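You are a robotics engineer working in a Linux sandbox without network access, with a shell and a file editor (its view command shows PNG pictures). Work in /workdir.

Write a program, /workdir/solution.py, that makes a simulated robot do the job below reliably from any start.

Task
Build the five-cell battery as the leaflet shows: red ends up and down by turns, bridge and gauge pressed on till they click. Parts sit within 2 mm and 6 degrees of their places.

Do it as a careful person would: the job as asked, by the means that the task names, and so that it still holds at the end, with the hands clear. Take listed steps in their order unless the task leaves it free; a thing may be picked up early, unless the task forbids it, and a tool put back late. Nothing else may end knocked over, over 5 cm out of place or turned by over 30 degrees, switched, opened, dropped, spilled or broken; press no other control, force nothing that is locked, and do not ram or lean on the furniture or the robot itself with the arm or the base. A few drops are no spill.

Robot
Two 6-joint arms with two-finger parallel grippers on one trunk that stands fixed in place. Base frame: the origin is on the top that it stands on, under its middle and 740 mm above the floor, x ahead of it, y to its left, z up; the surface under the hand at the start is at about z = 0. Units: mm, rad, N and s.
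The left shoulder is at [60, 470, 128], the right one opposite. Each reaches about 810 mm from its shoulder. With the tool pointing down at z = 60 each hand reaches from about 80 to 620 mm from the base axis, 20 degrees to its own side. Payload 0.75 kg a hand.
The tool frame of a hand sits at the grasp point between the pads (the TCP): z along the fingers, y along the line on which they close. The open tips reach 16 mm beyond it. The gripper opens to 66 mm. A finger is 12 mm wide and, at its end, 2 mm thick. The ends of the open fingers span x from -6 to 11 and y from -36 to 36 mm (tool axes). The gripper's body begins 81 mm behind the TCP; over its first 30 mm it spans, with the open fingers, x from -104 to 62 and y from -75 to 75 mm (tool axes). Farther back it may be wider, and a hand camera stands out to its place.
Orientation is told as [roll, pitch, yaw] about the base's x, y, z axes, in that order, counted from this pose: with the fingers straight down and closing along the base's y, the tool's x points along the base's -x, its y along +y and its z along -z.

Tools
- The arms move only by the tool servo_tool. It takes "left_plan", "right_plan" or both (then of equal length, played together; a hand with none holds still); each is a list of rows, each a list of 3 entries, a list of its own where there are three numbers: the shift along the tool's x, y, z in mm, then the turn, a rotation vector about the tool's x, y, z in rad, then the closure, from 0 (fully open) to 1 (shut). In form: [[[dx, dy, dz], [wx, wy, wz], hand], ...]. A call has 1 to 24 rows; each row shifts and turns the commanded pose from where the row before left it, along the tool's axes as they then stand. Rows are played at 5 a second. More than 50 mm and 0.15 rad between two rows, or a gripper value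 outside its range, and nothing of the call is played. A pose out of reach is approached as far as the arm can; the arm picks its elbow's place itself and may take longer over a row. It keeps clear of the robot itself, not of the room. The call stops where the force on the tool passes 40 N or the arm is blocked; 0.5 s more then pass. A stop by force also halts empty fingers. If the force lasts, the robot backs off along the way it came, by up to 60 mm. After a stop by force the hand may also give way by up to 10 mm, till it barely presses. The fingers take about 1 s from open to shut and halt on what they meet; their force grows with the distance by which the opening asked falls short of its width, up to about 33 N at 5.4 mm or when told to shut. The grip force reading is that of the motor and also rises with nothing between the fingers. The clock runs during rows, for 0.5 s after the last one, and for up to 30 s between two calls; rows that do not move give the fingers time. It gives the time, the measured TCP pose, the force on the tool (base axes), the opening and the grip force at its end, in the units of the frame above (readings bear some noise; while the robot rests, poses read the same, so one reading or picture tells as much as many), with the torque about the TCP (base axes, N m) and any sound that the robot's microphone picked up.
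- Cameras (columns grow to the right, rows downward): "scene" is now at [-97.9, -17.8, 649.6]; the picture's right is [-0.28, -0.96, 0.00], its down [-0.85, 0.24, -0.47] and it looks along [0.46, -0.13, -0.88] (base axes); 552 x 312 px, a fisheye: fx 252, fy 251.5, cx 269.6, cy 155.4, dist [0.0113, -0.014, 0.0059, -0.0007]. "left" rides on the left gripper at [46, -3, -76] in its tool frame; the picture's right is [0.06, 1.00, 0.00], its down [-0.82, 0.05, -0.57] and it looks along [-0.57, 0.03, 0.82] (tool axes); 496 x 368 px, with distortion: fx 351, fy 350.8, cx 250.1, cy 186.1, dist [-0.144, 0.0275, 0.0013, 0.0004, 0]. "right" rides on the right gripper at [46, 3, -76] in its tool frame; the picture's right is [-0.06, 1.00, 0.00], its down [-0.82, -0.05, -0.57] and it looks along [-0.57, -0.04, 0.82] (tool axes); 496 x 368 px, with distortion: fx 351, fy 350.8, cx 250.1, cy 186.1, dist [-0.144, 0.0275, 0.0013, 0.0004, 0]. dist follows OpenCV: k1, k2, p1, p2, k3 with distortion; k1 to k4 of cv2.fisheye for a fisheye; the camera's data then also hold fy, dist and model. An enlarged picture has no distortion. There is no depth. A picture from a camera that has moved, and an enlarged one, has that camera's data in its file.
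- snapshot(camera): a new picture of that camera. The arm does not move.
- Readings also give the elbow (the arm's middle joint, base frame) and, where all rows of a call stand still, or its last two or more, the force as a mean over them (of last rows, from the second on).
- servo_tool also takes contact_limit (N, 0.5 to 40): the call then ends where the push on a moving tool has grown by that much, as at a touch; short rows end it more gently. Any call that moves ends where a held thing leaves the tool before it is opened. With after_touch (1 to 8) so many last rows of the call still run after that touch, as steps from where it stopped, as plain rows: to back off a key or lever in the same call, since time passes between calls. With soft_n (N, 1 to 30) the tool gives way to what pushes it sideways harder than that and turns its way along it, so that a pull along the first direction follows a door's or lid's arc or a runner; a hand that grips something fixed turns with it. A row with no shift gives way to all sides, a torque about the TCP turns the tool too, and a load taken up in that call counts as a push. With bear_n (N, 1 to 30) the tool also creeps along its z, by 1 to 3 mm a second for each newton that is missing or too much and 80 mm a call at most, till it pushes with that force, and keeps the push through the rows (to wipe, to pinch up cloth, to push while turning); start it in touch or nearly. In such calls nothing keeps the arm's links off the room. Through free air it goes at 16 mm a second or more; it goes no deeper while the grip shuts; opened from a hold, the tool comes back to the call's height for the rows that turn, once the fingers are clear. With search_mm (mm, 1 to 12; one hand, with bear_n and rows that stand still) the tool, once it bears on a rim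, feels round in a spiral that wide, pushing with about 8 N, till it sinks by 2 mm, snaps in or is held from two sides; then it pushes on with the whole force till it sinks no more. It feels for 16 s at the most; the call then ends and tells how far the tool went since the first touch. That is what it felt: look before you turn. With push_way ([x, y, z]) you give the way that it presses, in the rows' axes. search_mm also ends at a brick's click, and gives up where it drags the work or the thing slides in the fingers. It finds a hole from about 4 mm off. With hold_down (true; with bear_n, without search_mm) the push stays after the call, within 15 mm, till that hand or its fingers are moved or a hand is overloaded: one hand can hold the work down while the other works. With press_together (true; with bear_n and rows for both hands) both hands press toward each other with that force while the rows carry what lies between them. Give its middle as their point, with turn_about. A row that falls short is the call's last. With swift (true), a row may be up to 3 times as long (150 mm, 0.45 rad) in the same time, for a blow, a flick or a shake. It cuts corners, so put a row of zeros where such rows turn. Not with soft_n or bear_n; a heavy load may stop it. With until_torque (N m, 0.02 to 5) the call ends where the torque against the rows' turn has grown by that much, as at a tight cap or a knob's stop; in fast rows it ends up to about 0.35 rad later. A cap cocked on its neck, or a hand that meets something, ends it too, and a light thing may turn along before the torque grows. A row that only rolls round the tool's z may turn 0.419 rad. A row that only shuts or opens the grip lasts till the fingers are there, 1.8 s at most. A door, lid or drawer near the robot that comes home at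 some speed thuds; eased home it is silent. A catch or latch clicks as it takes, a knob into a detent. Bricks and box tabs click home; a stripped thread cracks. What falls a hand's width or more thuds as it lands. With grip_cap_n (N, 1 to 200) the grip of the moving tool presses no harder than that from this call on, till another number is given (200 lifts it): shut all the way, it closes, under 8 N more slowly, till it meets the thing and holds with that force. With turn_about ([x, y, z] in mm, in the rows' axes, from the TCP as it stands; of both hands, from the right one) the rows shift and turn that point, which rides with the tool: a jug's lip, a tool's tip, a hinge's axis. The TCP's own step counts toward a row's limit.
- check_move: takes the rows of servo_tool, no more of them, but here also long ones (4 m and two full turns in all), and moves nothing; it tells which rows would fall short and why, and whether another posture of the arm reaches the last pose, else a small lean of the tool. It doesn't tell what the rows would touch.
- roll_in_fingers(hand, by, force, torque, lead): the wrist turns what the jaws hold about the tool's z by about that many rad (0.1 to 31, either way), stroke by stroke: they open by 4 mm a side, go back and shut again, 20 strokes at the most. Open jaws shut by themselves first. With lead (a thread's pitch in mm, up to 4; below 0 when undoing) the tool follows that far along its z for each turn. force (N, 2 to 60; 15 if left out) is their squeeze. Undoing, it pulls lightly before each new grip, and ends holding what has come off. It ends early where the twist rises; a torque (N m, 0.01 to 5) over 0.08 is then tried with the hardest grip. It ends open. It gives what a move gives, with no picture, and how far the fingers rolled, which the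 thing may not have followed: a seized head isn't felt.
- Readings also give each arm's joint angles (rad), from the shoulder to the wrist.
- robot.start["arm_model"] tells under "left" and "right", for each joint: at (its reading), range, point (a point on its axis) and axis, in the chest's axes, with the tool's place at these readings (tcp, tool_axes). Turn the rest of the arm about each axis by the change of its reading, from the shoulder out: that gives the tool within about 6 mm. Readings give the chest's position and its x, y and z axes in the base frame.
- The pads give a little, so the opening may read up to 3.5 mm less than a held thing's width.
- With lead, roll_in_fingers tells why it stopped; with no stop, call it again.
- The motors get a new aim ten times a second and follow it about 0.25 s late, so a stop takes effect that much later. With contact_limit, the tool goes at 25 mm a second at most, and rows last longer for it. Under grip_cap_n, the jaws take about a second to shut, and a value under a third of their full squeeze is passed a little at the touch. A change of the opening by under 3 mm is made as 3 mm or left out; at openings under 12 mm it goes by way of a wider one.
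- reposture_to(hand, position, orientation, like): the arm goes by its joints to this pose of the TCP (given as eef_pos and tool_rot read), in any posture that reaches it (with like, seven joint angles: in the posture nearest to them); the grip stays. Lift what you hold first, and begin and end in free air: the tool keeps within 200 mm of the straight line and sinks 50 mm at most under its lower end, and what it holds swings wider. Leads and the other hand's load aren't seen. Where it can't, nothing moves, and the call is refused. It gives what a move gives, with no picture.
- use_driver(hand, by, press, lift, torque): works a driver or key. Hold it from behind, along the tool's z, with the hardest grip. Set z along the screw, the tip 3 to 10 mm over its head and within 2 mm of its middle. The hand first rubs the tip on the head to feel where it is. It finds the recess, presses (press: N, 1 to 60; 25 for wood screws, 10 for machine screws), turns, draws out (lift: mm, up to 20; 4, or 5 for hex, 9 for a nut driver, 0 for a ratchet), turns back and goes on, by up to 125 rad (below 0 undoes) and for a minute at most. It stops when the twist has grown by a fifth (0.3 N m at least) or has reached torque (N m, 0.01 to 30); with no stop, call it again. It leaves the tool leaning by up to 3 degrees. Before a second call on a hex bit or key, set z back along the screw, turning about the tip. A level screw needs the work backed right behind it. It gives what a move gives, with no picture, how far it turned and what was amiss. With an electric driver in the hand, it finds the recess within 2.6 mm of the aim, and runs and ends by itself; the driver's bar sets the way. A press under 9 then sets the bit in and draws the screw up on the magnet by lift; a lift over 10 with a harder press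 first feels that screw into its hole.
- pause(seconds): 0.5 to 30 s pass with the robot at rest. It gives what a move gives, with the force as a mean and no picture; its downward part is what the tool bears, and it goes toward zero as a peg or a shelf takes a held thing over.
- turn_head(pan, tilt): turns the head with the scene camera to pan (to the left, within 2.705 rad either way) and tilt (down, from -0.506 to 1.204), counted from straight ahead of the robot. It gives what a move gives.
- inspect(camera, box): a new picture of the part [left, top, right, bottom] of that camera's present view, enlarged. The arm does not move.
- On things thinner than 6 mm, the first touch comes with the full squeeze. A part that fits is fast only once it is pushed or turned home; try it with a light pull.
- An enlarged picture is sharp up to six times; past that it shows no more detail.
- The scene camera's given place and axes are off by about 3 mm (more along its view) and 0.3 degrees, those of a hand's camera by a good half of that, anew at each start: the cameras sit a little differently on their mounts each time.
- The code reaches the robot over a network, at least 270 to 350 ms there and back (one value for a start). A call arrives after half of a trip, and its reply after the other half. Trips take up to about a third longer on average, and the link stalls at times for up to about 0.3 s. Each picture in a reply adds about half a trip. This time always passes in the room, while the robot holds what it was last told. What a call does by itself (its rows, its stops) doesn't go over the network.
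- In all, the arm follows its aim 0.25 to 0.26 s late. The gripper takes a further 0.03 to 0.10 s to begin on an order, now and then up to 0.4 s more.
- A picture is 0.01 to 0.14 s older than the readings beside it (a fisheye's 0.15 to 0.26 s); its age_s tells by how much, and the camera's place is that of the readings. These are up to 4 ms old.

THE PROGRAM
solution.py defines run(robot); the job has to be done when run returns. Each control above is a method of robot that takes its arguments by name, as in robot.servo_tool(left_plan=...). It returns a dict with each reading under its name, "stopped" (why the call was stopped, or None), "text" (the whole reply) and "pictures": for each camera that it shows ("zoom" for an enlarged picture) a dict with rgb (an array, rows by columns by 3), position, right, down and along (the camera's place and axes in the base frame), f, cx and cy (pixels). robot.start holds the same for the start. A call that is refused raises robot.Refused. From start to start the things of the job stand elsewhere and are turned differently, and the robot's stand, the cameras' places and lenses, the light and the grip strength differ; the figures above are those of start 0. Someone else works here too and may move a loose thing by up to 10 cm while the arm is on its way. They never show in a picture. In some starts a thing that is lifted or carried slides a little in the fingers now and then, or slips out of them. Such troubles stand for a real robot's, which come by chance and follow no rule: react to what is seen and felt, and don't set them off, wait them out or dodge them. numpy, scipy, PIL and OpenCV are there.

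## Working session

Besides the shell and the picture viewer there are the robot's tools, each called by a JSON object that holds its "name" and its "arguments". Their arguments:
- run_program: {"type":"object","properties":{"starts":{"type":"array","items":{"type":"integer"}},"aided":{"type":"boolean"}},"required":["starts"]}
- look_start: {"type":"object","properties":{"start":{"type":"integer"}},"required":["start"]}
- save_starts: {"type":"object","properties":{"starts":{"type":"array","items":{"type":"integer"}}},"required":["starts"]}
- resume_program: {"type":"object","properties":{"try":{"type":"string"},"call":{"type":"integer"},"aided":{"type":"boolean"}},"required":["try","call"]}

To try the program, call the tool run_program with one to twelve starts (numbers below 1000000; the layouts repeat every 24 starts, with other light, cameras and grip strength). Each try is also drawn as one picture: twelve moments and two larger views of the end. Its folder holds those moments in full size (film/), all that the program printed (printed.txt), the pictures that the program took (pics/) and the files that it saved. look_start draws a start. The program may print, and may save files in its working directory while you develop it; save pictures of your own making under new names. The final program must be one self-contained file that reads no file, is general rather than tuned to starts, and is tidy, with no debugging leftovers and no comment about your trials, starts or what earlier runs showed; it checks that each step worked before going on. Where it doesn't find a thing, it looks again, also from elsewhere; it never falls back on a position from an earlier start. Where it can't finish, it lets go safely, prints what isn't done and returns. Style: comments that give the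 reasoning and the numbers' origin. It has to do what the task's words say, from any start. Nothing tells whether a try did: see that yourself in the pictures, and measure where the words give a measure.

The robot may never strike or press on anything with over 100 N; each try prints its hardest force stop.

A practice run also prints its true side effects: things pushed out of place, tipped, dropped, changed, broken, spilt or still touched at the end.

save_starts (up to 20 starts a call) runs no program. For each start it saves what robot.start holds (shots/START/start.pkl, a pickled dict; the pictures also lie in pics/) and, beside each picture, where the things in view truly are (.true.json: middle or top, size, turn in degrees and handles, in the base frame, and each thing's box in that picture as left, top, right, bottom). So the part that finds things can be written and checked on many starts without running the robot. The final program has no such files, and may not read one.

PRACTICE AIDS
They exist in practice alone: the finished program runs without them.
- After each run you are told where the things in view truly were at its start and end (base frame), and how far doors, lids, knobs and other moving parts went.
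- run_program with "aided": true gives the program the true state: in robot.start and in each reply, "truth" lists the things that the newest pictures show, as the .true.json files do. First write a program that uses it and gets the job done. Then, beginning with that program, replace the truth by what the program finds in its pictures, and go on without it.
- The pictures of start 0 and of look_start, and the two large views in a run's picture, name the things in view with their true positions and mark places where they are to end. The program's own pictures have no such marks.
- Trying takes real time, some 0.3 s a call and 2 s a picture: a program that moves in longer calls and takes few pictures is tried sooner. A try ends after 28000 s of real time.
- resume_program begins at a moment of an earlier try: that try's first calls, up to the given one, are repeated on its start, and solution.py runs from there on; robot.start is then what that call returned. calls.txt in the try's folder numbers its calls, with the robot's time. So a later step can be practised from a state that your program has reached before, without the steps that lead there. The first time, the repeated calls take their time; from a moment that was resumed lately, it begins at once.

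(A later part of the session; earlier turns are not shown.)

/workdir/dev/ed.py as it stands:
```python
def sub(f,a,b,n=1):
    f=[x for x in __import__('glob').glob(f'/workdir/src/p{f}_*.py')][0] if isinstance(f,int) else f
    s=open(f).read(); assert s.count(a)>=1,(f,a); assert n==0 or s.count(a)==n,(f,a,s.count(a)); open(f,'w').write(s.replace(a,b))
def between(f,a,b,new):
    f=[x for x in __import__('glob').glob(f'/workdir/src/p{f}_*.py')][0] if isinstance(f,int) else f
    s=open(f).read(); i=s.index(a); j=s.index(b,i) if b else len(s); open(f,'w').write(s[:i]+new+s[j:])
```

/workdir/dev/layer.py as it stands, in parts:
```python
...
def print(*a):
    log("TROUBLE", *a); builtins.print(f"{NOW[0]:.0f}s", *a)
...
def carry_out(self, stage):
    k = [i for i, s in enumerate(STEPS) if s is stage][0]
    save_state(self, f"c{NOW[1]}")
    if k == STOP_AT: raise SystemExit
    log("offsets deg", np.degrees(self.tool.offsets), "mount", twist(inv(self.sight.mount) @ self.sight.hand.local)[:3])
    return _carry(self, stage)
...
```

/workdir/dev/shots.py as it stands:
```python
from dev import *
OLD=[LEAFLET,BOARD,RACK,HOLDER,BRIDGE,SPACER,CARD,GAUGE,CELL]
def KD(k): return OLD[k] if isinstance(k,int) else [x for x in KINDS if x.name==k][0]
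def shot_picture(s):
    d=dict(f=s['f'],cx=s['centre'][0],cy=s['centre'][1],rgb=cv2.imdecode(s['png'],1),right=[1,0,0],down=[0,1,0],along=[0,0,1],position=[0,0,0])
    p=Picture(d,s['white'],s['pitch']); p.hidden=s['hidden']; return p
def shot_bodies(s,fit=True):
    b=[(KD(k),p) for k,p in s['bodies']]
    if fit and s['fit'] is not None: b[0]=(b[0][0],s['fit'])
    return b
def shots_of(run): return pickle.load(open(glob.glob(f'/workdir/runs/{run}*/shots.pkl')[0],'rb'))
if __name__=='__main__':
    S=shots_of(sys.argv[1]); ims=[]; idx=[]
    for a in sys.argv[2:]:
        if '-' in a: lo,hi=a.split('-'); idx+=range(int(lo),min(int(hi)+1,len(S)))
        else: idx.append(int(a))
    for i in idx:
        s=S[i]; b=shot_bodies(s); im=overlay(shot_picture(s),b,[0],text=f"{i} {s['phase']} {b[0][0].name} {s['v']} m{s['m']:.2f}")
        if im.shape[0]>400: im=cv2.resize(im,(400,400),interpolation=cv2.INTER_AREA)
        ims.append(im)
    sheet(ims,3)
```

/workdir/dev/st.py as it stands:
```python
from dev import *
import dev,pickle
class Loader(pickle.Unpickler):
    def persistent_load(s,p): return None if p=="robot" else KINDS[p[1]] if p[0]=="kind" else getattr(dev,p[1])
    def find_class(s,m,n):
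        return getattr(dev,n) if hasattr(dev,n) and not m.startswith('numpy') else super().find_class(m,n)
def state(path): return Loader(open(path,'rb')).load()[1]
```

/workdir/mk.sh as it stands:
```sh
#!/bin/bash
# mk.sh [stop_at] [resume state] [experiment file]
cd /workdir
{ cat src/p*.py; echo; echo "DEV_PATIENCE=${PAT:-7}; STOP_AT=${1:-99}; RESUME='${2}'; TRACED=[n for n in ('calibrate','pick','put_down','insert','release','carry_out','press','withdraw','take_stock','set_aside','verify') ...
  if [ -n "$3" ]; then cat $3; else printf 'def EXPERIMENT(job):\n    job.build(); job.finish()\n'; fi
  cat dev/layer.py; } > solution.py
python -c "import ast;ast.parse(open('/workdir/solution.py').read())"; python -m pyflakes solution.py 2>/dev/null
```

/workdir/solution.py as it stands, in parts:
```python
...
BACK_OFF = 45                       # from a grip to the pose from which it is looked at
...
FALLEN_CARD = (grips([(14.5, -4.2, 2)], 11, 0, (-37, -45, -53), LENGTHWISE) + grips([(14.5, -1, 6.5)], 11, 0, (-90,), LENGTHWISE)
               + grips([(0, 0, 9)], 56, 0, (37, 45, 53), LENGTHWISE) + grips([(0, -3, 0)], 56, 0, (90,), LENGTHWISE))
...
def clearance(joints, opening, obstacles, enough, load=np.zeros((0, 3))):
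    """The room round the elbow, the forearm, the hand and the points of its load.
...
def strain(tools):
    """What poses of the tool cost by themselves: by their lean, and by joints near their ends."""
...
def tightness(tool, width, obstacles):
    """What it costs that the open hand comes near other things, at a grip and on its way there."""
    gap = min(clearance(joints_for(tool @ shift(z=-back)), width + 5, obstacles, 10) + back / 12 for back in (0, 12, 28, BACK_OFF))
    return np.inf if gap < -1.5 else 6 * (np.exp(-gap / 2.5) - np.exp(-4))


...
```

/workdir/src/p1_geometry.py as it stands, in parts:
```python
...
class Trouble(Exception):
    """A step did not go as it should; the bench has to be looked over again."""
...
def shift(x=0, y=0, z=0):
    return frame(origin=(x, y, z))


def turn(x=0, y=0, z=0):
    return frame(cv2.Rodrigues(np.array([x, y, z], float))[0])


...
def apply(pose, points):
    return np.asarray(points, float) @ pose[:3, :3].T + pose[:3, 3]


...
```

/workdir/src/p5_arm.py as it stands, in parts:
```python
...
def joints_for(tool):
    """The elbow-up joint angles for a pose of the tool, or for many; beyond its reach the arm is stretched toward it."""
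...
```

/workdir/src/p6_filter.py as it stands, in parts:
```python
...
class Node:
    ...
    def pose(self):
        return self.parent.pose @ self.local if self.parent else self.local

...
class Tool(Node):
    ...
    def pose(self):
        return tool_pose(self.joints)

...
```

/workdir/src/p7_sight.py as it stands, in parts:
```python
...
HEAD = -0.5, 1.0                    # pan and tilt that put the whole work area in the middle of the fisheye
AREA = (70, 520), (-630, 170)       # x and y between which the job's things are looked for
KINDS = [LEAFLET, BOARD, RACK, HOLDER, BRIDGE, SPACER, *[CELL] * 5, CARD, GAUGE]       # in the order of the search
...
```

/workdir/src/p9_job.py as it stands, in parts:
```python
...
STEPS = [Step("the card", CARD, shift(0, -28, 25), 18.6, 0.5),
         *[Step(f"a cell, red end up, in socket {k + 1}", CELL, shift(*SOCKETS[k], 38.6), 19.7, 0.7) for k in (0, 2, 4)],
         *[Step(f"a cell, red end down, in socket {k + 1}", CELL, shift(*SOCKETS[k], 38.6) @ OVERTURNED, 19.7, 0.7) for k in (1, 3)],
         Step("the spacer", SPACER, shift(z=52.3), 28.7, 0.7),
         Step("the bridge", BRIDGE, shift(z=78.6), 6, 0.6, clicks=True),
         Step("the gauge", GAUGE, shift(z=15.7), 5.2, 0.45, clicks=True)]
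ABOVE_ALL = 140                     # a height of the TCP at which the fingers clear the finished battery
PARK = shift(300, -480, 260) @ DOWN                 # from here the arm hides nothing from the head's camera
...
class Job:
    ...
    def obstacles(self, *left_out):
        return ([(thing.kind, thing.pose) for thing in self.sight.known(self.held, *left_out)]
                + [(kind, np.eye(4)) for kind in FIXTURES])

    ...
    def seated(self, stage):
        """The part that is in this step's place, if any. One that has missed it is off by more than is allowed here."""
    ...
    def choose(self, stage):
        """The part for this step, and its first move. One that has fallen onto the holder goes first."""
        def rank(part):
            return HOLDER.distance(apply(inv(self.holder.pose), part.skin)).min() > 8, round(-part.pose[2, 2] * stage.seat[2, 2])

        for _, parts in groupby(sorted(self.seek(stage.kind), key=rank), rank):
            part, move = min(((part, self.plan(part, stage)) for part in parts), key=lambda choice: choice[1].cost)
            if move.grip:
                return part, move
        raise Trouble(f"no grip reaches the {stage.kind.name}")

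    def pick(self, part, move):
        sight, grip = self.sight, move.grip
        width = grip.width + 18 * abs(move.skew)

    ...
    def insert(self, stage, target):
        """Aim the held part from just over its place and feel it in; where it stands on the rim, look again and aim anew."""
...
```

```bash
cd /workdir/dev; python shots.py 034_start14 34; cp ../tmp/a.png ../tmp/b.png; python shots.py 034_start15 34; python -c "
import cv2,numpy as np
a=cv2.imread('/workdir/tmp/b.png');b=cv2.imread('/workdir/tmp/a.png');cv2.imwrite('/workdir/tmp/a.png',np.hstack([a[:400,:400],b[:400,:400]]))"
cat > ../tmp/t1.py <<'EOF'
import sys; sys.path.insert(0,'/workdir/dev')
from st import *
for p in ('034_start14/state_c65.pkl','034_start15/state_c60.pkl'):
    job=state('/workdir/runs/'+p); part=job.sight.things[-2]; print(part.pose.round(2))
    obs=job.obstacles(part)
    for g in FALLEN_CARD:
        t=part.pose@g.pose
        s=strain(t)
        if t[2,2]<0: print(g.width,t[:3,2].round(2),'slant',t[2,1].round(2),'strain',s,'tight',tightness(t,g.width,obs), [round(clearance(joints_for(t @ shift(z=-back)), g.width + 5, obs, 10),1) for back in (0, 12, 28, BACK_OFF)], apply(t,(2.5,0,16)).round(1))
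EOF
python ../tmp/t1.py
```

```text
[[  -0.89    0.     -0.46  268.48]
 [   0.46    0.01   -0.89 -275.47]
 [   0.     -1.     -0.01    6.98]
 [   0.      0.      0.      1.  ]]
11 [ 0.37  0.71 -0.59] slant -0.0 strain 2.343274906444273 tight inf [np.float64(-13.5), np.float64(-18.6), np.float64(-27.5), np.float64(-29.5)] [ 254.7 -270.6   11.2]
11 [ 0.37  0.71 -0.59] slant 0.0 strain 3.133842069472229 tight inf [np.float64(-1.0), np.float64(-7.7), np.float64(-8.5), np.float64(-9.7)] [ 254.7 -270.6   11.2]
11 [ 0.33  0.63 -0.7 ] slant -0.0 strain 1.7984143618032489 tight inf [np.float64(-8.7), np.float64(-15.3), np.float64(-15.9), np.float64(-13.1)] [ 254.7 -270.6   11.2]
11 [ 0.33  0.63 -0.7 ] slant 0.0 strain 2.0271394433768672 tight 0.22128627898679176 [np.float64(7.2), 10, 10, 10] [ 254.7 -270.6   11.2]
11 [ 0.28  0.54 -0.79] slant -0.0 strain 1.912555532955913 tight 4.782734074007239 [np.float64(0.5), np.float64(-0.3), np.float64(2.1), np.float64(0.6)] [ 254.7 -270.6   11.2]
11 [ 0.28  0.54 -0.79] slant 0.0 strain 2.032840259085163 tight 0.18778989845108013 [np.float64(7.5), 10, 10, 10] [ 254.7 -270.6   11.2]
11 [ 0.    0.01 -1.  ] slant -0.0 strain 0.6495370595772314 tight inf [np.float64(-4.7), np.float64(-3.4), np.float64(-2.8), np.float64(1.7)] [ 252.6 -274.5    7.9]
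11 [ 0.    0.01 -1.  ] slant 0.0 strain 0.021236499683687036 tight inf [np.float64(-4.7), np.float64(-3.4), np.float64(-2.8), np.float64(1.7)] [ 252.6 -274.5    7.9]
[[   0.23    0.05    0.97  243.65]
 [  -0.97   -0.07    0.23 -278.4 ]
 [   0.08   -1.      0.03    5.66]
 [   0.      0.      0.      1.  ]]
11 [-0.75 -0.23 -0.62] slant -0.08 strain 1.7098937570754016 tight inf [np.float64(-9.7), np.float64(-6.2), np.float64(-4.2), np.float64(-6.9)] [ 248.7 -291.7   11.1]
11 [-0.75 -0.23 -0.62] slant 0.08 strain 2.3387427208941873 tight inf [np.float64(-6.6), np.float64(-8.2), np.float64(-3.6), np.float64(-3.5)] [ 248.7 -291.7   11.1]
11 [-0.66 -0.21 -0.72] slant -0.08 strain 1.2276487977697292 tight inf [np.float64(-4.6), np.float64(-5.6), np.float64(6.0), np.float64(9.2)] [ 248.7 -291.7   11.1]
11 [-0.66 -0.21 -0.72] slant 0.08 strain 1.8008187940391824 tight inf [np.float64(-1.3), np.float64(-3.1), np.float64(5.4), np.float64(6.7)] [ 248.7 -291.7   11.1]
11 [-0.55 -0.2  -0.81] slant -0.08 strain 0.8364581121115799 tight inf [np.float64(-5.5), np.float64(-1.0), 10, 10] [ 248.7 -291.7   11.1]
11 [-0.55 -0.2  -0.81] slant 0.08 strain 1.3414188105241123 tight 0.8036706223398798 [np.float64(4.7), np.float64(8.7), np.float64(8.5), np.float64(9.6)] [ 248.7 -291.7   11.1]
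11 [ 0.05 -0.07 -1.  ] slant -0.08 strain 0.09597250852918572 tight 0.8496109087776242 [np.float64(4.6), 10, 10, 10] [ 253.2 -290.9    8. ]
11 [ 0.05 -0.07 -1.  ] slant 0.08 strain 0.2873280910989273 tight 0.8496109087776669 [np.float64(4.6), 10, 10, 10] [ 253.2 -290.9    8. ]
```

View /workdir/tmp/a.png

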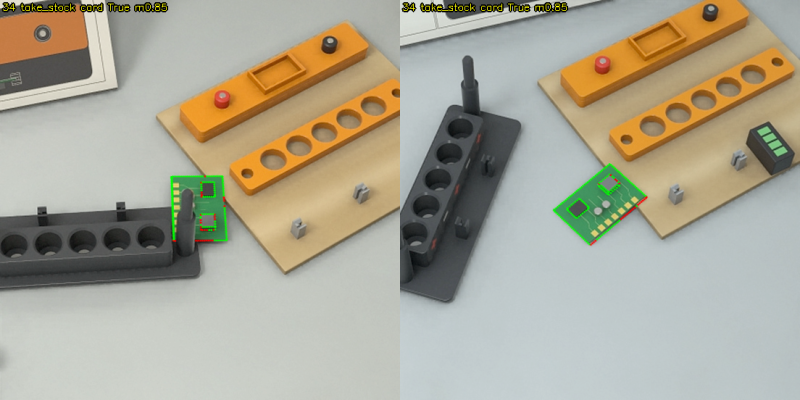

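```bash
cd /workdir; cat > tmp/edit3.py <<'EOF'
import sys; sys.path.insert(0,'/workdir/dev')
from ed import *
sub(9, """ABOVE_ALL = 140 """, """# A fallen card is held at a slant. If its slot cannot be reached so, it is first stood there the other way round.
CARD_REVERSED = STEPS[0]._replace(name="the reversed card", seat=STEPS[0].seat @ turn(z=np.pi))
ABOVE_ALL = 140 """)
sub(9, """            if move.grip:
                return part, move
        raise Trouble(f"no grip reaches the {stage.kind.name}")
""", """            if move.grip:
                return part, move
        if stage is not STEPS[0]:
            raise Trouble(f"no grip reaches the {stage.kind.name}")
        self.carry_out(CARD_REVERSED)
        return self.choose(stage)
""")
sub(7, "AREA = (70, 520), (-630, 170) ", "AREA = (20, 520), (-630, 170) ")
EOF
python tmp/edit3.py
sed -i 's/k = \[i for i, s in enumerate(STEPS) if s is stage\]\[0\]/k = ([i for i, s in enumerate(STEPS) if s is stage] + [-1])[0]/' dev/layer.py
./mk.sh 1 /workdir/runs/034_start14/state_c65.pkl
```

```text
(no output)
```

{"name": "resume_program", "arguments": {"try": "034_start14", "call": 65}}

```text
start 14: the program ran to its end; ended at 255 s after 94 calls; force stops 0; side effects: none; picture: runs/035_start14/film.png
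truly, at the start (base frame, mm): cell holder middle [281.0, -182.0, 39.0], turned 66.0 degrees; green protection card middle [221.0, -351.0, 25.0], turned -86.0 degrees; purple lithium cell middle [295.0, -32.0, 15.0], turned 7.0 degrees; purple lithium cell middle [262.0, 60.0, 39.0], turned -90.0 degrees; purple lithium cell middle [347.0, -100.0, 9.0], turned 88.0 degrees; purple lithium cell middle [318.0, 35.0, 39.0], turned -90.0 degrees; purple lithium cell middle [229.0, -50.0, 15.0], turned 2.0 degrees; orange cell spacer middle [286.0, -387.0, 11.0], turned -86.0 degrees; orange contact bridge middle [349.0, -382.0, 18.0], turned -86.0 degrees; charge gauge module middle [233.0, -474.0, 15.0], turned -29.0 degrees; pack parts board middle [291.0, -386.0, 10.0], turned -86.0 degrees; blue workshop t-shirt middle [328.0, 307.0, 44.0], its own corners (two of the hem, then the upper outer ends) [[422.0, 316.0, 4.0], [318.0, 288.0, 2.0], [409.0, 436.0, 12.0], [397.0, 248.0, 1.0]], the middle of its top edge [218.0, 340.0, 4.0], 12% lying open; lamp test box middle [485.0, 735.0, 48.0], turned -90.0 degrees; yellow test lead middle [305.0, 739.0, 3.0]; blue test lead middle [230.0, 739.0, 3.0]; battery leaflet middle [546.0, -91.0, 133.0], turned -104.0 degrees
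truly, at the end (base frame, mm): cell holder middle [280.0, -182.0, 39.0], turned 66.0 degrees; green protection card middle [301.0, -191.0, 25.0], turned 66.0 degrees; purple lithium cell middle [295.0, -32.0, 15.0], turned 7.0 degrees; purple lithium cell middle [262.0, 60.0, 39.0], turned -90.0 degrees; purple lithium cell middle [347.0, -99.0, 9.0], turned 88.0 degrees; purple lithium cell middle [318.0, 35.0, 39.0], turned -90.0 degrees; purple lithium cell middle [229.0, -50.0, 15.0], turned 2.0 degrees; orange cell spacer middle [281.0, -387.0, 11.0], turned -86.0 degrees; orange contact bridge middle [343.0, -382.0, 18.0], turned -85.0 degrees; charge gauge module middle [227.0, -473.0, 15.0], turned -29.0 degrees; cell rack board middle [290.0, 10.0, 11.0], turned -90.0 degrees; pack parts board middle [286.0, -386.0, 10.0], turned -86.0 degrees; battery leaflet middle [546.0, -91.0, 133.0], turned -104.0 degrees; blue workshop t-shirt middle [328.0, 307.0, 44.0], its own corners (two of the hem, then the upper outer ends) [[422.0, 316.0, 4.0], [318.0, 288.0, 2.0], [409.0, 436.0, 12.0], [397.0, 248.0, 1.0]], the middle of its top edge [218.0, 340.0, 4.0], 12% lying open; lamp test box middle [485.0, 735.0, 48.0], turned -90.0 degrees; yellow test lead middle [305.0, 739.0, 3.0]
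```

```bash
cd /workdir; python - <<'EOF'
import sys; sys.path.insert(0,'/workdir/dev')
from ed import *
sub(9, "        if stage is not STEPS[0]:\n", "        if stage is not STEPS[0] or self.seated(CARD_REVERSED):\n")
EOF
PAT=12 ./mk.sh
```

```text
(no output)
```

{"name": "run_program", "arguments": {"starts": [49,50,51,52,53,54,55,56,57,58,59,60]}}

```text
start 49: the program ran to its end; ended at 641 s after 387 calls; force stops 0; side effects: none; picture: runs/036_start49/film.png
truly, at the start (base frame, mm): cell holder middle [312.0, -155.0, 39.0], turned -4.0 degrees; green protection card middle [224.0, -364.0, 25.0], turned -80.0 degrees; purple lithium cell middle [135.0, 74.0, 9.0], turned -22.0 degrees; purple lithium cell middle [276.0, 66.0, 39.0], turned -98.0 degrees; purple lithium cell middle [321.0, -16.0, 39.0], turned -98.0 degrees; purple lithium cell middle [328.0, 34.0, 39.0], turned -98.0 degrees; purple lithium cell middle [232.0, -107.0, 9.0], turned 110.0 degrees; orange cell spacer middle [292.0, -392.0, 11.0], turned -80.0 degrees; orange contact bridge middle [354.0, -380.0, 18.0], turned -80.0 degrees; charge gauge module middle [210.0, -424.0, 13.0], turned -5.0 degrees; cell rack board middle [297.0, 13.0, 11.0], turned -98.0 degrees; pack parts board middle [297.0, -391.0, 10.0], turned -80.0 degrees; blue workshop t-shirt middle [328.0, 308.0, 44.0], its own corners (two of the hem, then the upper outer ends) [[422.0, 316.0, 4.0], [318.0, 288.0, 2.0], [408.0, 436.0, 12.0], [397.0, 248.0, 1.0]], the middle of its top edge [217.0, 340.0, 4.0], 12% lying open; battery leaflet middle [549.0, -256.0, 133.0], turned -93.0 degrees
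truly, at the end (base frame, mm): cell holder middle [314.0, -155.0, 39.0], turned -5.0 degrees; green protection card middle [312.0, -177.0, 25.0], turned -5.0 degrees; purple lithium cell middle [339.0, -149.0, 39.0], turned -176.0 degrees; purple lithium cell middle [315.0, -146.0, 39.0], turned -102.0 degrees; purple lithium cell middle [291.0, -145.0, 39.0], turned -177.0 degrees; purple lithium cell middle [267.0, -143.0, 39.0], turned 67.0 degrees; orange contact bridge middle [315.0, -147.0, 83.0], turned -5.0 degrees; charge gauge module middle [315.0, -147.0, 94.0], turned -5.0 degrees; blue workshop t-shirt middle [328.0, 308.0, 44.0], its own corners (two of the hem, then the upper outer ends) [[422.0, 316.0, 4.0], [318.0, 288.0, 2.0], [408.0, 436.0, 12.0], [397.0, 248.0, 1.0]], the middle of its top edge [217.0, 340.0, 4.0], 12% lying open; pack parts board middle [291.0, -392.0, 10.0], turned -80.0 degrees; battery leaflet middle [549.0, -256.0, 133.0], turned -93.0 degrees; yellow test lead middle [305.0, 739.0, 3.0]; lamp test box middle [485.0, 735.0, 48.0], turned -90.0 degrees; blue test lead middle [230.0, 739.0, 3.0]
641s The battery is built; bridge and gauge have clicked.

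start 50: the program ran to its end; ended at 756 s after 488 calls; force stops 0; side effects: none; picture: runs/036_start50/film.png
truly, at the start (base frame, mm): cell holder middle [317.0, -192.0, 39.0], turned 171.0 degrees; green protection card middle [233.0, -365.0, 25.0], turned -90.0 degrees; purple lithium cell middle [139.0, 2.0, 9.0], turned 5.0 degrees; purple lithium cell middle [266.0, 65.0, 39.0], turned -94.0 degrees; purple lithium cell middle [320.0, -51.0, 15.0], turned 59.0 degrees; purple lithium cell middle [321.0, 37.0, 39.0], turned -94.0 degrees; purple lithium cell middle [263.0, -60.0, 15.0], turned 87.0 degrees; orange cell spacer middle [295.0, -405.0, 11.0], turned -90.0 degrees; orange contact bridge middle [389.0, -360.0, 17.0], turned -78.0 degrees; charge gauge module middle [194.0, -497.0, 9.0], turned -100.0 degrees; cell rack board middle [291.0, 13.0, 11.0], turned -94.0 degrees; pack parts board middle [300.0, -405.0, 10.0], turned -90.0 degrees; battery leaflet middle [553.0, -82.0, 133.0], turned -91.0 degrees; blue workshop t-shirt middle [328.0, 308.0, 44.0], its own corners (two of the hem, then the upper outer ends) [[422.0, 316.0, 4.0], [318.0, 288.0, 2.0], [408.0, 436.0, 12.0], [397.0, 248.0, 1.0]], the middle of its top edge [217.0, 340.0, 4.0], 12% lying open
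truly, at the end (base frame, mm): cell holder middle [318.0, -192.0, 39.0], turned 170.0 degrees; purple lithium cell middle [293.0, -195.0, 39.0], turned -178.0 degrees; purple lithium cell middle [364.0, -208.0, 39.0], turned 165.0 degrees; purple lithium cell middle [340.0, -203.0, 39.0], turned -163.0 degrees; purple lithium cell middle [317.0, -200.0, 39.0], turned 164.0 degrees; orange cell spacer middle [317.0, -200.0, 53.0], turned 170.0 degrees; orange contact bridge middle [317.0, -200.0, 83.0], turned 170.0 degrees; charge gauge module middle [317.0, -200.0, 94.0], turned 170.0 degrees; blue workshop t-shirt middle [328.0, 308.0, 44.0], its own corners (two of the hem, then the upper outer ends) [[422.0, 316.0, 4.0], [318.0, 288.0, 2.0], [408.0, 436.0, 12.0], [397.0, 248.0, 1.0]], the middle of its top edge [217.0, 340.0, 4.0], 12% lying open; pack parts board middle [300.0, -405.0, 10.0], turned -90.0 degrees; yellow test lead middle [305.0, 739.0, 3.0]; lamp test box middle [485.0, 735.0, 48.0], turned -90.0 degrees; blue test lead middle [230.0, 739.0, 3.0]
600s A setback: the gauge is not where it was.
756s The battery is built; bridge and gauge have clicked.

start 51: the program ran to its end; ended at 712 s after 490 calls; force stops 0; side effects: none; picture: runs/036_start51/film.png
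truly, at the start (base frame, mm): cell holder middle [330.0, -205.0, 39.0], turned -116.0 degrees; green protection card middle [233.0, -365.0, 25.0], turned -90.0 degrees; purple lithium cell middle [231.0, 5.0, 15.0], turned 16.0 degrees; purple lithium cell middle [264.0, 58.0, 39.0], turned -88.0 degrees; purple lithium cell middle [287.0, -65.0, 15.0], turned 118.0 degrees; purple lithium cell middle [321.0, 34.0, 39.0], turned -88.0 degrees; purple lithium cell middle [234.0, -65.0, 15.0], turned 165.0 degrees; orange cell spacer middle [295.0, -405.0, 11.0], turned -90.0 degrees; orange contact bridge middle [358.0, -405.0, 18.0], turned -90.0 degrees; charge gauge module middle [221.0, -499.0, 15.0], turned 41.0 degrees; pack parts board middle [300.0, -405.0, 10.0], turned -90.0 degrees; blue workshop t-shirt middle [328.0, 307.0, 44.0], its own corners (two of the hem, then the upper outer ends) [[422.0, 316.0, 4.0], [318.0, 288.0, 2.0], [409.0, 436.0, 12.0], [397.0, 248.0, 1.0]], the middle of its top edge [218.0, 340.0, 4.0], 12% lying open; lamp test box middle [485.0, 735.0, 48.0], turned -90.0 degrees; yellow test lead middle [305.0, 739.0, 3.0]; battery leaflet middle [512.0, -137.0, 133.0], turned -89.0 degrees
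truly, at the end (base frame, mm): cell holder middle [329.0, -204.0, 39.0], turned -117.0 degrees; green protection card middle [309.0, -194.0, 25.0], turned -117.0 degrees; orange cell spacer middle [336.0, -208.0, 53.0], turned -117.0 degrees; orange contact bridge middle [336.0, -208.0, 83.0], turned -117.0 degrees; charge gauge module middle [336.0, -208.0, 94.0], turned 63.0 degrees; blue workshop t-shirt middle [328.0, 307.0, 44.0], its own corners (two of the hem, then the upper outer ends) [[422.0, 316.0, 4.0], [318.0, 288.0, 2.0], [409.0, 436.0, 12.0], [397.0, 248.0, 1.0]], the middle of its top edge [218.0, 340.0, 4.0], 12% lying open; pack parts board middle [300.0, -405.0, 10.0], turned -90.0 degrees; lamp test box middle [485.0, 735.0, 48.0], turned -90.0 degrees; yellow test lead middle [305.0, 739.0, 3.0]; blue test lead middle [230.0, 739.0, 3.0]; battery leaflet middle [512.0, -137.0, 133.0], turned -89.0 degrees; yellow banana plug middle [325.0, 840.0, 6.0], turned -1.0 degrees; yellow banana plug middle [285.0, 840.0, 6.0], turned -2.0 degrees
712s The battery is built; bridge and gauge have clicked.

start 52: the program ran to its end; ended at 669 s after 412 calls; force stops 0; side effects: none; picture: runs/036_start52/film.png
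truly, at the start (base frame, mm): cell holder middle [341.0, -180.0, 39.0], turned 104.0 degrees; green protection card middle [233.0, -365.0, 25.0], turned -90.0 degrees; purple lithium cell middle [142.0, 32.0, 9.0], turned -33.0 degrees; purple lithium cell middle [266.0, 59.0, 39.0], turned -85.0 degrees; purple lithium cell middle [329.0, -11.0, 39.0], turned -85.0 degrees; purple lithium cell middle [324.0, 39.0, 39.0], turned -85.0 degrees; purple lithium cell middle [244.0, -71.0, 15.0], turned 3.0 degrees; orange cell spacer middle [295.0, -405.0, 11.0], turned -90.0 degrees; orange contact bridge middle [356.0, -426.0, 18.0], turned 98.0 degrees; charge gauge module middle [210.0, -489.0, 14.0], turned -173.0 degrees; cell rack board middle [299.0, 11.0, 11.0], turned -85.0 degrees; battery leaflet middle [546.0, -118.0, 133.0], turned -82.0 degrees; pack parts board middle [300.0, -405.0, 10.0], turned -90.0 degrees; blue workshop t-shirt middle [328.0, 308.0, 44.0], its own corners (two of the hem, then the upper outer ends) [[422.0, 316.0, 4.0], [318.0, 288.0, 2.0], [408.0, 436.0, 12.0], [397.0, 248.0, 1.0]], the middle of its top edge [217.0, 340.0, 4.0], 12% lying open
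truly, at the end (base frame, mm): cell holder middle [345.0, -177.0, 39.0], turned 103.0 degrees; green protection card middle [367.0, -172.0, 25.0], turned 103.0 degrees; purple lithium cell middle [343.0, -202.0, 39.0], turned -57.0 degrees; purple lithium cell middle [348.0, -225.0, 39.0], turned -42.0 degrees; purple lithium cell middle [332.0, -155.0, 39.0], turned -42.0 degrees; orange cell spacer middle [337.0, -179.0, 53.0], turned -77.0 degrees; orange contact bridge middle [337.0, -179.0, 83.0], turned 103.0 degrees; charge gauge module middle [337.0, -179.0, 94.0], turned -77.0 degrees; blue workshop t-shirt middle [328.0, 308.0, 44.0], its own corners (two of the hem, then the upper outer ends) [[422.0, 316.0, 4.0], [318.0, 288.0, 2.0], [408.0, 436.0, 12.0], [397.0, 248.0, 1.0]], the middle of its top edge [217.0, 340.0, 4.0], 12% lying open; pack parts board middle [296.0, -405.0, 10.0], turned -90.0 degrees; yellow test lead middle [305.0, 739.0, 3.0]; lamp test box middle [485.0, 735.0, 48.0], turned -90.0 degrees; blue test lead middle [230.0, 739.0, 3.0]
596s A setback: the gauge has to be gripped in another way.
669s The battery is built; bridge and gauge have clicked.

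start 53: the program ran to its end; ended at 759 s after 476 calls; force stops 0; side effects: none; picture: runs/036_start53/film.png
truly, at the start (base frame, mm): cell holder middle [335.0, -146.0, 39.0], turned -8.0 degrees; green protection card middle [233.0, -365.0, 25.0], turned -90.0 degrees; purple lithium cell middle [231.0, 6.0, 15.0], turned 170.0 degrees; purple lithium cell middle [262.0, 60.0, 39.0], turned -90.0 degrees; purple lithium cell middle [336.0, -55.0, 15.0], turned 163.0 degrees; purple lithium cell middle [318.0, 35.0, 39.0], turned -90.0 degrees; purple lithium cell middle [262.0, -40.0, 39.0], turned -90.0 degrees; orange cell spacer middle [295.0, -405.0, 11.0], turned -90.0 degrees; orange contact bridge middle [358.0, -405.0, 18.0], turned -90.0 degrees; charge gauge module middle [195.0, -458.0, 9.0], turned -97.0 degrees; cell rack board middle [290.0, 10.0, 11.0], turned -90.0 degrees; battery leaflet middle [546.0, -289.0, 133.0], turned -91.0 degrees; pack parts board middle [300.0, -405.0, 10.0], turned -90.0 degrees; blue workshop t-shirt middle [328.0, 308.0, 44.0], its own corners (two of the hem, then the upper outer ends) [[422.0, 316.0, 4.0], [318.0, 288.0, 2.0], [408.0, 436.0, 12.0], [397.0, 248.0, 1.0]], the middle of its top edge [217.0, 340.0, 4.0], 12% lying open
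truly, at the end (base frame, mm): cell holder middle [338.0, -144.0, 39.0], turned -8.0 degrees; green protection card middle [335.0, -167.0, 25.0], turned -8.0 degrees; purple lithium cell middle [315.0, -133.0, 39.0], turned -173.0 degrees; purple lithium cell middle [339.0, -137.0, 39.0], turned -64.0 degrees; purple lithium cell middle [363.0, -140.0, 39.0], turned -174.0 degrees; orange cell spacer middle [339.0, -137.0, 53.0], turned 172.0 degrees; orange contact bridge middle [339.0, -136.0, 83.0], turned -8.0 degrees; charge gauge module middle [339.0, -136.0, 94.0], turned 172.0 degrees; blue workshop t-shirt middle [328.0, 308.0, 44.0], its own corners (two of the hem, then the upper outer ends) [[422.0, 316.0, 4.0], [318.0, 288.0, 2.0], [408.0, 436.0, 12.0], [397.0, 248.0, 1.0]], the middle of its top edge [217.0, 340.0, 4.0], 12% lying open; pack parts board middle [297.0, -405.0, 10.0], turned -90.0 degrees; battery leaflet middle [546.0, -289.0, 133.0], turned -91.0 degrees; yellow test lead middle [305.0, 739.0, 3.0]; lamp test box middle [485.0, 735.0, 48.0], turned -90.0 degrees; blue test lead middle [230.0, 739.0, 3.0]
759s The battery is built; bridge and gauge have clicked.

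start 54: the program ran to its end; ended at 726 s after 421 calls; force stops 0; side effects: none; picture: runs/036_start54/film.png
truly, at the start (base frame, mm): cell holder middle [260.0, -249.0, 39.0], turned 176.0 degrees; green protection card middle [224.0, -375.0, 25.0], turned -89.0 degrees; purple lithium cell middle [233.0, 15.0, 15.0], turned 158.0 degrees; purple lithium cell middle [262.0, 60.0, 39.0], turned -90.0 degrees; purple lithium cell middle [322.0, -50.0, 15.0], turned -105.0 degrees; purple lithium cell middle [318.0, 35.0, 39.0], turned -90.0 degrees; purple lithium cell middle [246.0, -123.0, 9.0], turned 91.0 degrees; orange cell spacer middle [286.0, -414.0, 11.0], turned -89.0 degrees; orange contact bridge middle [371.0, -449.0, 18.0], turned 64.0 degrees; charge gauge module middle [223.0, -435.0, 15.0], turned 82.0 degrees; pack parts board middle [291.0, -414.0, 10.0], turned -89.0 degrees; blue workshop t-shirt middle [328.0, 307.0, 44.0], its own corners (two of the hem, then the upper outer ends) [[422.0, 316.0, 4.0], [318.0, 288.0, 2.0], [409.0, 436.0, 12.0], [397.0, 248.0, 1.0]], the middle of its top edge [218.0, 340.0, 4.0], 12% lying open; lamp test box middle [485.0, 735.0, 48.0], turned -90.0 degrees; battery leaflet middle [553.0, -245.0, 133.0], turned -87.0 degrees; yellow test lead middle [305.0, 739.0, 3.0]; blue test lead middle [230.0, 739.0, 3.0]
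truly, at the end (base frame, mm): cell holder middle [261.0, -247.0, 39.0], turned 176.0 degrees; green protection card middle [263.0, -224.0, 25.0], turned 176.0 degrees; purple lithium cell middle [284.0, -257.0, 39.0], turned -169.0 degrees; purple lithium cell middle [308.0, -259.0, 39.0], turned 100.0 degrees; orange cell spacer middle [260.0, -255.0, 53.0], turned 176.0 degrees; orange contact bridge middle [260.0, -255.0, 83.0], turned 176.0 degrees; charge gauge module middle [260.0, -255.0, 94.0], turned -4.0 degrees; pack parts board middle [292.0, -414.0, 10.0], turned -89.0 degrees; blue workshop t-shirt middle [328.0, 307.0, 44.0], its own corners (two of the hem, then the upper outer ends) [[422.0, 316.0, 4.0], [318.0, 288.0, 2.0], [409.0, 436.0, 12.0], [397.0, 248.0, 1.0]], the middle of its top edge [218.0, 340.0, 4.0], 12% lying open; lamp test box middle [485.0, 735.0, 48.0], turned -90.0 degrees; battery leaflet middle [553.0, -245.0, 133.0], turned -87.0 degrees; yellow test lead middle [305.0, 739.0, 3.0]; blue test lead middle [230.0, 739.0, 3.0]
726s The battery is built; bridge and gauge have clicked.

start 55: the program ran to its end; ended at 773 s after 488 calls; force stops 0; side effects: none; picture: runs/036_start55/film.png
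truly, at the start (base frame, mm): cell holder middle [272.0, -172.0, 39.0], turned -145.0 degrees; green protection card middle [234.0, -366.0, 25.0], turned -92.0 degrees; purple lithium cell middle [258.0, 10.0, 39.0], turned -90.0 degrees; purple lithium cell middle [258.0, 60.0, 39.0], turned -90.0 degrees; purple lithium cell middle [314.0, -15.0, 39.0], turned -90.0 degrees; purple lithium cell middle [314.0, 35.0, 39.0], turned -90.0 degrees; purple lithium cell middle [258.0, -40.0, 39.0], turned -90.0 degrees; orange cell spacer middle [295.0, -407.0, 11.0], turned -92.0 degrees; orange contact bridge middle [358.0, -409.0, 18.0], turned -92.0 degrees; charge gauge module middle [204.0, -507.0, 12.0], turned 101.0 degrees; blue workshop t-shirt middle [328.0, 307.0, 44.0], its own corners (two of the hem, then the upper outer ends) [[422.0, 316.0, 4.0], [318.0, 288.0, 2.0], [409.0, 436.0, 12.0], [397.0, 248.0, 1.0]], the middle of its top edge [218.0, 340.0, 4.0], 12% lying open; lamp test box middle [485.0, 735.0, 48.0], turned -90.0 degrees; yellow test lead middle [305.0, 739.0, 3.0]; pack parts board middle [300.0, -408.0, 10.0], turned -92.0 degrees; blue test lead middle [230.0, 739.0, 3.0]; battery leaflet middle [544.0, -115.0, 133.0], turned -100.0 degrees
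truly, at the end (base frame, mm): cell holder middle [278.0, -168.0, 39.0], turned -145.0 degrees; green protection card middle [265.0, -150.0, 25.0], turned -145.0 degrees; purple lithium cell middle [243.0, -203.0, 39.0], turned -114.0 degrees; purple lithium cell middle [263.0, -189.0, 39.0], turned -130.0 degrees; purple lithium cell middle [282.0, -175.0, 39.0], turned -99.0 degrees; purple lithium cell middle [302.0, -161.0, 39.0], turned -114.0 degrees; purple lithium cell middle [322.0, -147.0, 39.0], turned -114.0 degrees; orange cell spacer middle [282.0, -175.0, 53.0], turned -145.0 degrees; orange contact bridge middle [282.0, -175.0, 83.0], turned -145.0 degrees; charge gauge module middle [282.0, -175.0, 94.0], turned 35.0 degrees; blue workshop t-shirt middle [328.0, 307.0, 44.0], its own corners (two of the hem, then the upper outer ends) [[422.0, 316.0, 4.0], [318.0, 288.0, 2.0], [409.0, 436.0, 12.0], [397.0, 248.0, 1.0]], the middle of its top edge [218.0, 340.0, 4.0], 12% lying open; pack parts board middle [298.0, -407.0, 10.0], turned -92.0 degrees; lamp test box middle [485.0, 735.0, 48.0], turned -90.0 degrees; yellow test lead middle [305.0, 739.0, 3.0]; blue test lead middle [230.0, 739.0, 3.0]; yellow banana plug middle [325.0, 840.0, 6.0], turned -1.0 degrees
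600s A setback: the gauge did not click.
633s A setback: the gauge did not click.
773s The battery is built; bridge and gauge have clicked.

start 56: the program ran to its end; ended at 611 s after 416 calls; force stops 0; side effects: none; picture: runs/036_start56/film.png
truly, at the start (base frame, mm): cell holder middle [306.0, -229.0, 39.0], turned -178.0 degrees; green protection card middle [218.0, -429.0, 25.0], turned -90.0 degrees; purple lithium cell middle [260.0, -37.0, 39.0], turned -94.0 degrees; purple lithium cell middle [264.0, 13.0, 39.0], turned -94.0 degrees; purple lithium cell middle [315.0, -66.0, 39.0], turned -94.0 degrees; purple lithium cell middle [318.0, -16.0, 39.0], turned -94.0 degrees; purple lithium cell middle [286.0, -113.0, 15.0], turned 174.0 degrees; orange cell spacer middle [280.0, -469.0, 11.0], turned -90.0 degrees; orange contact bridge middle [337.0, -413.0, 18.0], turned 89.0 degrees; charge gauge module middle [221.0, -519.0, 15.0], turned -90.0 degrees; pack parts board middle [285.0, -469.0, 10.0], turned -90.0 degrees; blue workshop t-shirt middle [328.0, 257.0, 44.0], its own corners (two of the hem, then the upper outer ends) [[422.0, 266.0, 4.0], [318.0, 238.0, 2.0], [409.0, 386.0, 12.0], [397.0, 198.0, 1.0]], the middle of its top edge [218.0, 290.0, 4.0], 12% lying open; lamp test box middle [485.0, 685.0, 48.0], turned -90.0 degrees; yellow test lead middle [305.0, 689.0, 3.0]; blue test lead middle [230.0, 689.0, 3.0]; yellow banana plug middle [325.0, 790.0, 6.0], turned -1.0 degrees
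truly, at the end (base frame, mm): cell holder middle [306.0, -230.0, 39.0], turned -178.0 degrees; green protection card middle [305.0, -207.0, 25.0], turned -178.0 degrees; purple lithium cell middle [306.0, -237.0, 39.0], turned -107.0 degrees; purple lithium cell middle [282.0, -239.0, 39.0], turned -168.0 degrees; purple lithium cell middle [354.0, -236.0, 39.0], turned -152.0 degrees; purple lithium cell middle [330.0, -237.0, 39.0], turned -152.0 degrees; purple lithium cell middle [258.0, -239.0, 39.0], turned -167.0 degrees; orange cell spacer middle [306.0, -237.0, 53.0], turned 2.0 degrees; orange contact bridge middle [306.0, -238.0, 83.0], turned -178.0 degrees; charge gauge module middle [306.0, -238.0, 94.0], turned 1.0 degrees; pack parts board middle [289.0, -469.0, 10.0], turned -90.0 degrees; blue workshop t-shirt middle [328.0, 257.0, 44.0], its own corners (two of the hem, then the upper outer ends) [[422.0, 266.0, 4.0], [318.0, 238.0, 2.0], [409.0, 386.0, 12.0], [397.0, 198.0, 1.0]], the middle of its top edge [218.0, 290.0, 4.0], 12% lying open; lamp test box middle [485.0, 685.0, 48.0], turned -90.0 degrees; yellow test lead middle [305.0, 689.0, 3.0]; blue test lead middle [230.0, 689.0, 3.0]; yellow banana plug middle [325.0, 790.0, 6.0], turned -1.0 degrees
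492s A setback: the part has left the fingers.
611s The battery is built; bridge and gauge have clicked.

start 57: the program ran to its end; ended at 606 s after 376 calls; force stops 0; side effects: none; picture: runs/036_start57/film.png
truly, at the start (base frame, mm): cell holder middle [282.0, -190.0, 39.0], turned -91.0 degrees; green protection card middle [223.0, -351.0, 25.0], turned -88.0 degrees; purple lithium cell middle [258.0, 10.0, 39.0], turned -92.0 degrees; purple lithium cell middle [259.0, 60.0, 39.0], turned -92.0 degrees; purple lithium cell middle [313.0, -17.0, 39.0], turned -92.0 degrees; purple lithium cell middle [315.0, 33.0, 39.0], turned -92.0 degrees; purple lithium cell middle [256.0, -40.0, 39.0], turned -92.0 degrees; orange cell spacer middle [287.0, -388.0, 11.0], turned -88.0 degrees; orange contact bridge middle [350.0, -386.0, 18.0], turned -88.0 degrees; charge gauge module middle [225.0, -507.0, 9.0], turned -167.0 degrees; pack parts board middle [292.0, -388.0, 10.0], turned -88.0 degrees; battery leaflet middle [545.0, -284.0, 133.0], turned -101.0 degrees; blue workshop t-shirt middle [328.0, 308.0, 44.0], its own corners (two of the hem, then the upper outer ends) [[422.0, 316.0, 4.0], [318.0, 288.0, 2.0], [408.0, 436.0, 12.0], [397.0, 248.0, 1.0]], the middle of its top edge [217.0, 340.0, 4.0], 12% lying open; lamp test box middle [485.0, 735.0, 48.0], turned -90.0 degrees; yellow test lead middle [305.0, 739.0, 3.0]; blue test lead middle [230.0, 739.0, 3.0]
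truly, at the end (base frame, mm): cell holder middle [283.0, -190.0, 39.0], turned -91.0 degrees; green protection card middle [260.0, -189.0, 25.0], turned -91.0 degrees; orange cell spacer middle [291.0, -191.0, 53.0], turned -91.0 degrees; orange contact bridge middle [291.0, -190.0, 83.0], turned -91.0 degrees; charge gauge module middle [291.0, -190.0, 94.0], turned 89.0 degrees; pack parts board middle [289.0, -389.0, 10.0], turned -87.0 degrees; blue workshop t-shirt middle [328.0, 308.0, 44.0], its own corners (two of the hem, then the upper outer ends) [[422.0, 316.0, 4.0], [318.0, 288.0, 2.0], [408.0, 436.0, 12.0], [397.0, 248.0, 1.0]], the middle of its top edge [217.0, 340.0, 4.0], 12% lying open; battery leaflet middle [545.0, -284.0, 133.0], turned -101.0 degrees; lamp test box middle [485.0, 735.0, 48.0], turned -90.0 degrees; yellow test lead middle [305.0, 739.0, 3.0]; blue test lead middle [230.0, 739.0, 3.0]
606s The battery is built; bridge and gauge have clicked.

start 58: the program ran to its end; ended at 746 s after 476 calls; force stops 0; side effects: none; picture: runs/036_start58/film.png
truly, at the start (base frame, mm): cell holder middle [282.0, -215.0, 39.0], turned 165.0 degrees; green protection card middle [228.0, -362.0, 25.0], turned -94.0 degrees; purple lithium cell middle [173.0, 51.0, 9.0], turned -41.0 degrees; purple lithium cell middle [262.0, 60.0, 39.0], turned -90.0 degrees; purple lithium cell middle [325.0, -44.0, 15.0], turned 96.0 degrees; purple lithium cell middle [318.0, 35.0, 39.0], turned -90.0 degrees; purple lithium cell middle [259.0, -105.0, 9.0], turned -93.0 degrees; orange cell spacer middle [286.0, -407.0, 11.0], turned -94.0 degrees; orange contact bridge middle [368.0, -476.0, 18.0], turned -71.0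 degrees; charge gauge module middle [224.0, -452.0, 15.0], turned -94.0 degrees; blue workshop t-shirt middle [328.0, 308.0, 44.0], its own corners (two of the hem, then the upper outer ends) [[422.0, 316.0, 4.0], [318.0, 288.0, 2.0], [408.0, 436.0, 12.0], [397.0, 248.0, 1.0]], the middle of its top edge [217.0, 340.0, 4.0], 12% lying open; lamp test box middle [485.0, 735.0, 48.0], turned -90.0 degrees; pack parts board middle [291.0, -407.0, 10.0], turned -94.0 degrees; yellow test lead middle [305.0, 739.0, 3.0]; blue test lead middle [230.0, 739.0, 3.0]; yellow banana plug middle [325.0, 840.0, 6.0], turned -1.0 degrees
truly, at the end (base frame, mm): cell holder middle [284.0, -217.0, 39.0], turned 165.0 degrees; purple lithium cell middle [328.0, -237.0, 39.0], turned -66.0 degrees; orange cell spacer middle [282.0, -225.0, 53.0], turned 165.0 degrees; orange contact bridge middle [282.0, -225.0, 83.0], turned 165.0 degrees; charge gauge module middle [282.0, -225.0, 94.0], turned -15.0 degrees; blue workshop t-shirt middle [328.0, 308.0, 44.0], its own corners (two of the hem, then the upper outer ends) [[422.0, 316.0, 4.0], [318.0, 288.0, 2.0], [408.0, 436.0, 12.0], [397.0, 248.0, 1.0]], the middle of its top edge [217.0, 340.0, 4.0], 12% lying open; pack parts board middle [288.0, -407.0, 10.0], turned -94.0 degrees; lamp test box middle [485.0, 735.0, 48.0], turned -90.0 degrees; yellow test lead middle [305.0, 739.0, 3.0]; blue test lead middle [230.0, 739.0, 3.0]; yellow banana plug middle [325.0, 840.0, 6.0], turned -1.0 degrees; battery leaflet middle [502.0, -153.0, 133.0], turned -90.0 degrees; yellow banana plug middle [285.0, 840.0, 6.0], turned -2.0 degrees; blue banana plug middle [250.0, 840.0, 6.0], turned -176.0 degrees
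746s The battery is built; bridge and gauge have clicked.

start 59: the program ran to its end; ended at 855 s after 586 calls; force stops 0; side effects: none; picture: runs/036_start59/film.png
truly, at the start (base frame, mm): cell holder middle [276.0, -175.0, 39.0], turned 8.0 degrees; green protection card middle [233.0, -365.0, 25.0], turned -90.0 degrees; purple lithium cell middle [232.0, 18.0, 15.0], turned -12.0 degrees; purple lithium cell middle [262.0, 60.0, 39.0], turned -90.0 degrees; purple lithium cell middle [317.0, -88.0, 13.0], turned 24.0 degrees; purple lithium cell middle [318.0, 35.0, 39.0], turned -90.0 degrees; purple lithium cell middle [294.0, -134.0, 9.0], turned -82.0 degrees; orange cell spacer middle [295.0, -405.0, 11.0], turned -90.0 degrees; orange contact bridge middle [397.0, -406.0, 16.0], turned -96.0 degrees; charge gauge module middle [205.0, -503.0, 11.0], turned -57.0 degrees; cell rack board middle [290.0, 10.0, 11.0], turned -90.0 degrees; pack parts board middle [300.0, -405.0, 10.0], turned -90.0 degrees; blue workshop t-shirt middle [328.0, 308.0, 44.0], its own corners (two of the hem, then the upper outer ends) [[422.0, 316.0, 4.0], [318.0, 288.0, 2.0], [408.0, 436.0, 12.0], [397.0, 248.0, 1.0]], the middle of its top edge [217.0, 340.0, 4.0], 12% lying open; battery leaflet middle [552.0, -226.0, 133.0], turned -91.0 degrees
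truly, at the end (base frame, mm): cell holder middle [277.0, -174.0, 39.0], turned 8.0 degrees; purple lithium cell middle [252.0, -170.0, 39.0], turned -157.0 degrees; purple lithium cell middle [275.0, -166.0, 39.0], turned -152.0 degrees; purple lithium cell middle [299.0, -163.0, 39.0], turned -142.0 degrees; purple lithium cell middle [228.0, -173.0, 39.0], turned 25.0 degrees; orange cell spacer middle [276.0, -167.0, 53.0], turned -171.0 degrees; orange contact bridge middle [276.0, -167.0, 83.0], turned 8.0 degrees; charge gauge module middle [276.0, -167.0, 94.0], turned 8.0 degrees; blue workshop t-shirt middle [328.0, 308.0, 44.0], its own corners (two of the hem, then the upper outer ends) [[422.0, 316.0, 4.0], [318.0, 288.0, 2.0], [408.0, 436.0, 12.0], [397.0, 248.0, 1.0]], the middle of its top edge [217.0, 340.0, 4.0], 12% lying open; pack parts board middle [298.0, -405.0, 10.0], turned -90.0 degrees; battery leaflet middle [552.0, -226.0, 133.0], turned -91.0 degrees; yellow test lead middle [305.0, 739.0, 3.0]; lamp test box middle [485.0, 735.0, 48.0], turned -90.0 degrees; blue test lead middle [230.0, 739.0, 3.0]
784s A setback: a pose was out of reach.
855s The battery is built; bridge and gauge have clicked.

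start 60: the program ran to its end; ended at 944 s after 645 calls; force stops 0; side effects: none; picture: runs/036_start60/film.png
truly, at the start (base frame, mm): cell holder middle [281.0, -184.0, 39.0], turned 172.0 degrees; green protection card middle [233.0, -365.0, 25.0], turned -90.0 degrees; purple lithium cell middle [192.0, 5.0, 9.0], turned -51.0 degrees; purple lithium cell middle [262.0, 60.0, 39.0], turned -90.0 degrees; purple lithium cell middle [291.0, -67.0, 15.0], turned 88.0 degrees; purple lithium cell middle [318.0, 35.0, 39.0], turned -90.0 degrees; purple lithium cell middle [229.0, -63.0, 15.0], turned 27.0 degrees; orange cell spacer middle [295.0, -405.0, 11.0], turned -90.0 degrees; orange contact bridge middle [394.0, -329.0, 16.0], turned -99.0 degrees; charge gauge module middle [213.0, -521.0, 9.0], turned -35.0 degrees; blue workshop t-shirt middle [328.0, 308.0, 44.0], its own corners (two of the hem, then the upper outer ends) [[422.0, 316.0, 4.0], [318.0, 288.0, 2.0], [408.0, 436.0, 12.0], [397.0, 248.0, 1.0]], the middle of its top edge [217.0, 340.0, 4.0], 12% lying open; pack parts board middle [300.0, -405.0, 10.0], turned -90.0 degrees; battery leaflet middle [553.0, -210.0, 133.0], turned -88.0 degrees; lamp test box middle [485.0, 735.0, 48.0], turned -90.0 degrees
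truly, at the end (base frame, mm): cell holder middle [288.0, -183.0, 39.0], turned 175.0 degrees; orange cell spacer middle [288.0, -191.0, 53.0], turned 175.0 degrees; orange contact bridge middle [287.0, -191.0, 83.0], turned 175.0 degrees; charge gauge module middle [287.0, -191.0, 94.0], turned -5.0 degrees; pack parts board middle [298.0, -405.0, 10.0], turned -90.0 degrees; blue workshop t-shirt middle [328.0, 308.0, 44.0], its own corners (two of the hem, then the upper outer ends) [[422.0, 316.0, 4.0], [318.0, 288.0, 2.0], [408.0, 436.0, 12.0], [397.0, 248.0, 1.0]], the middle of its top edge [217.0, 340.0, 4.0], 12% lying open; lamp test box middle [485.0, 735.0, 48.0], turned -90.0 degrees; battery leaflet middle [553.0, -210.0, 133.0], turned -88.0 degrees; yellow test lead middle [305.0, 739.0, 3.0]; blue test lead middle [230.0, 739.0, 3.0]
944s The battery is built; bridge and gauge have clicked.
```

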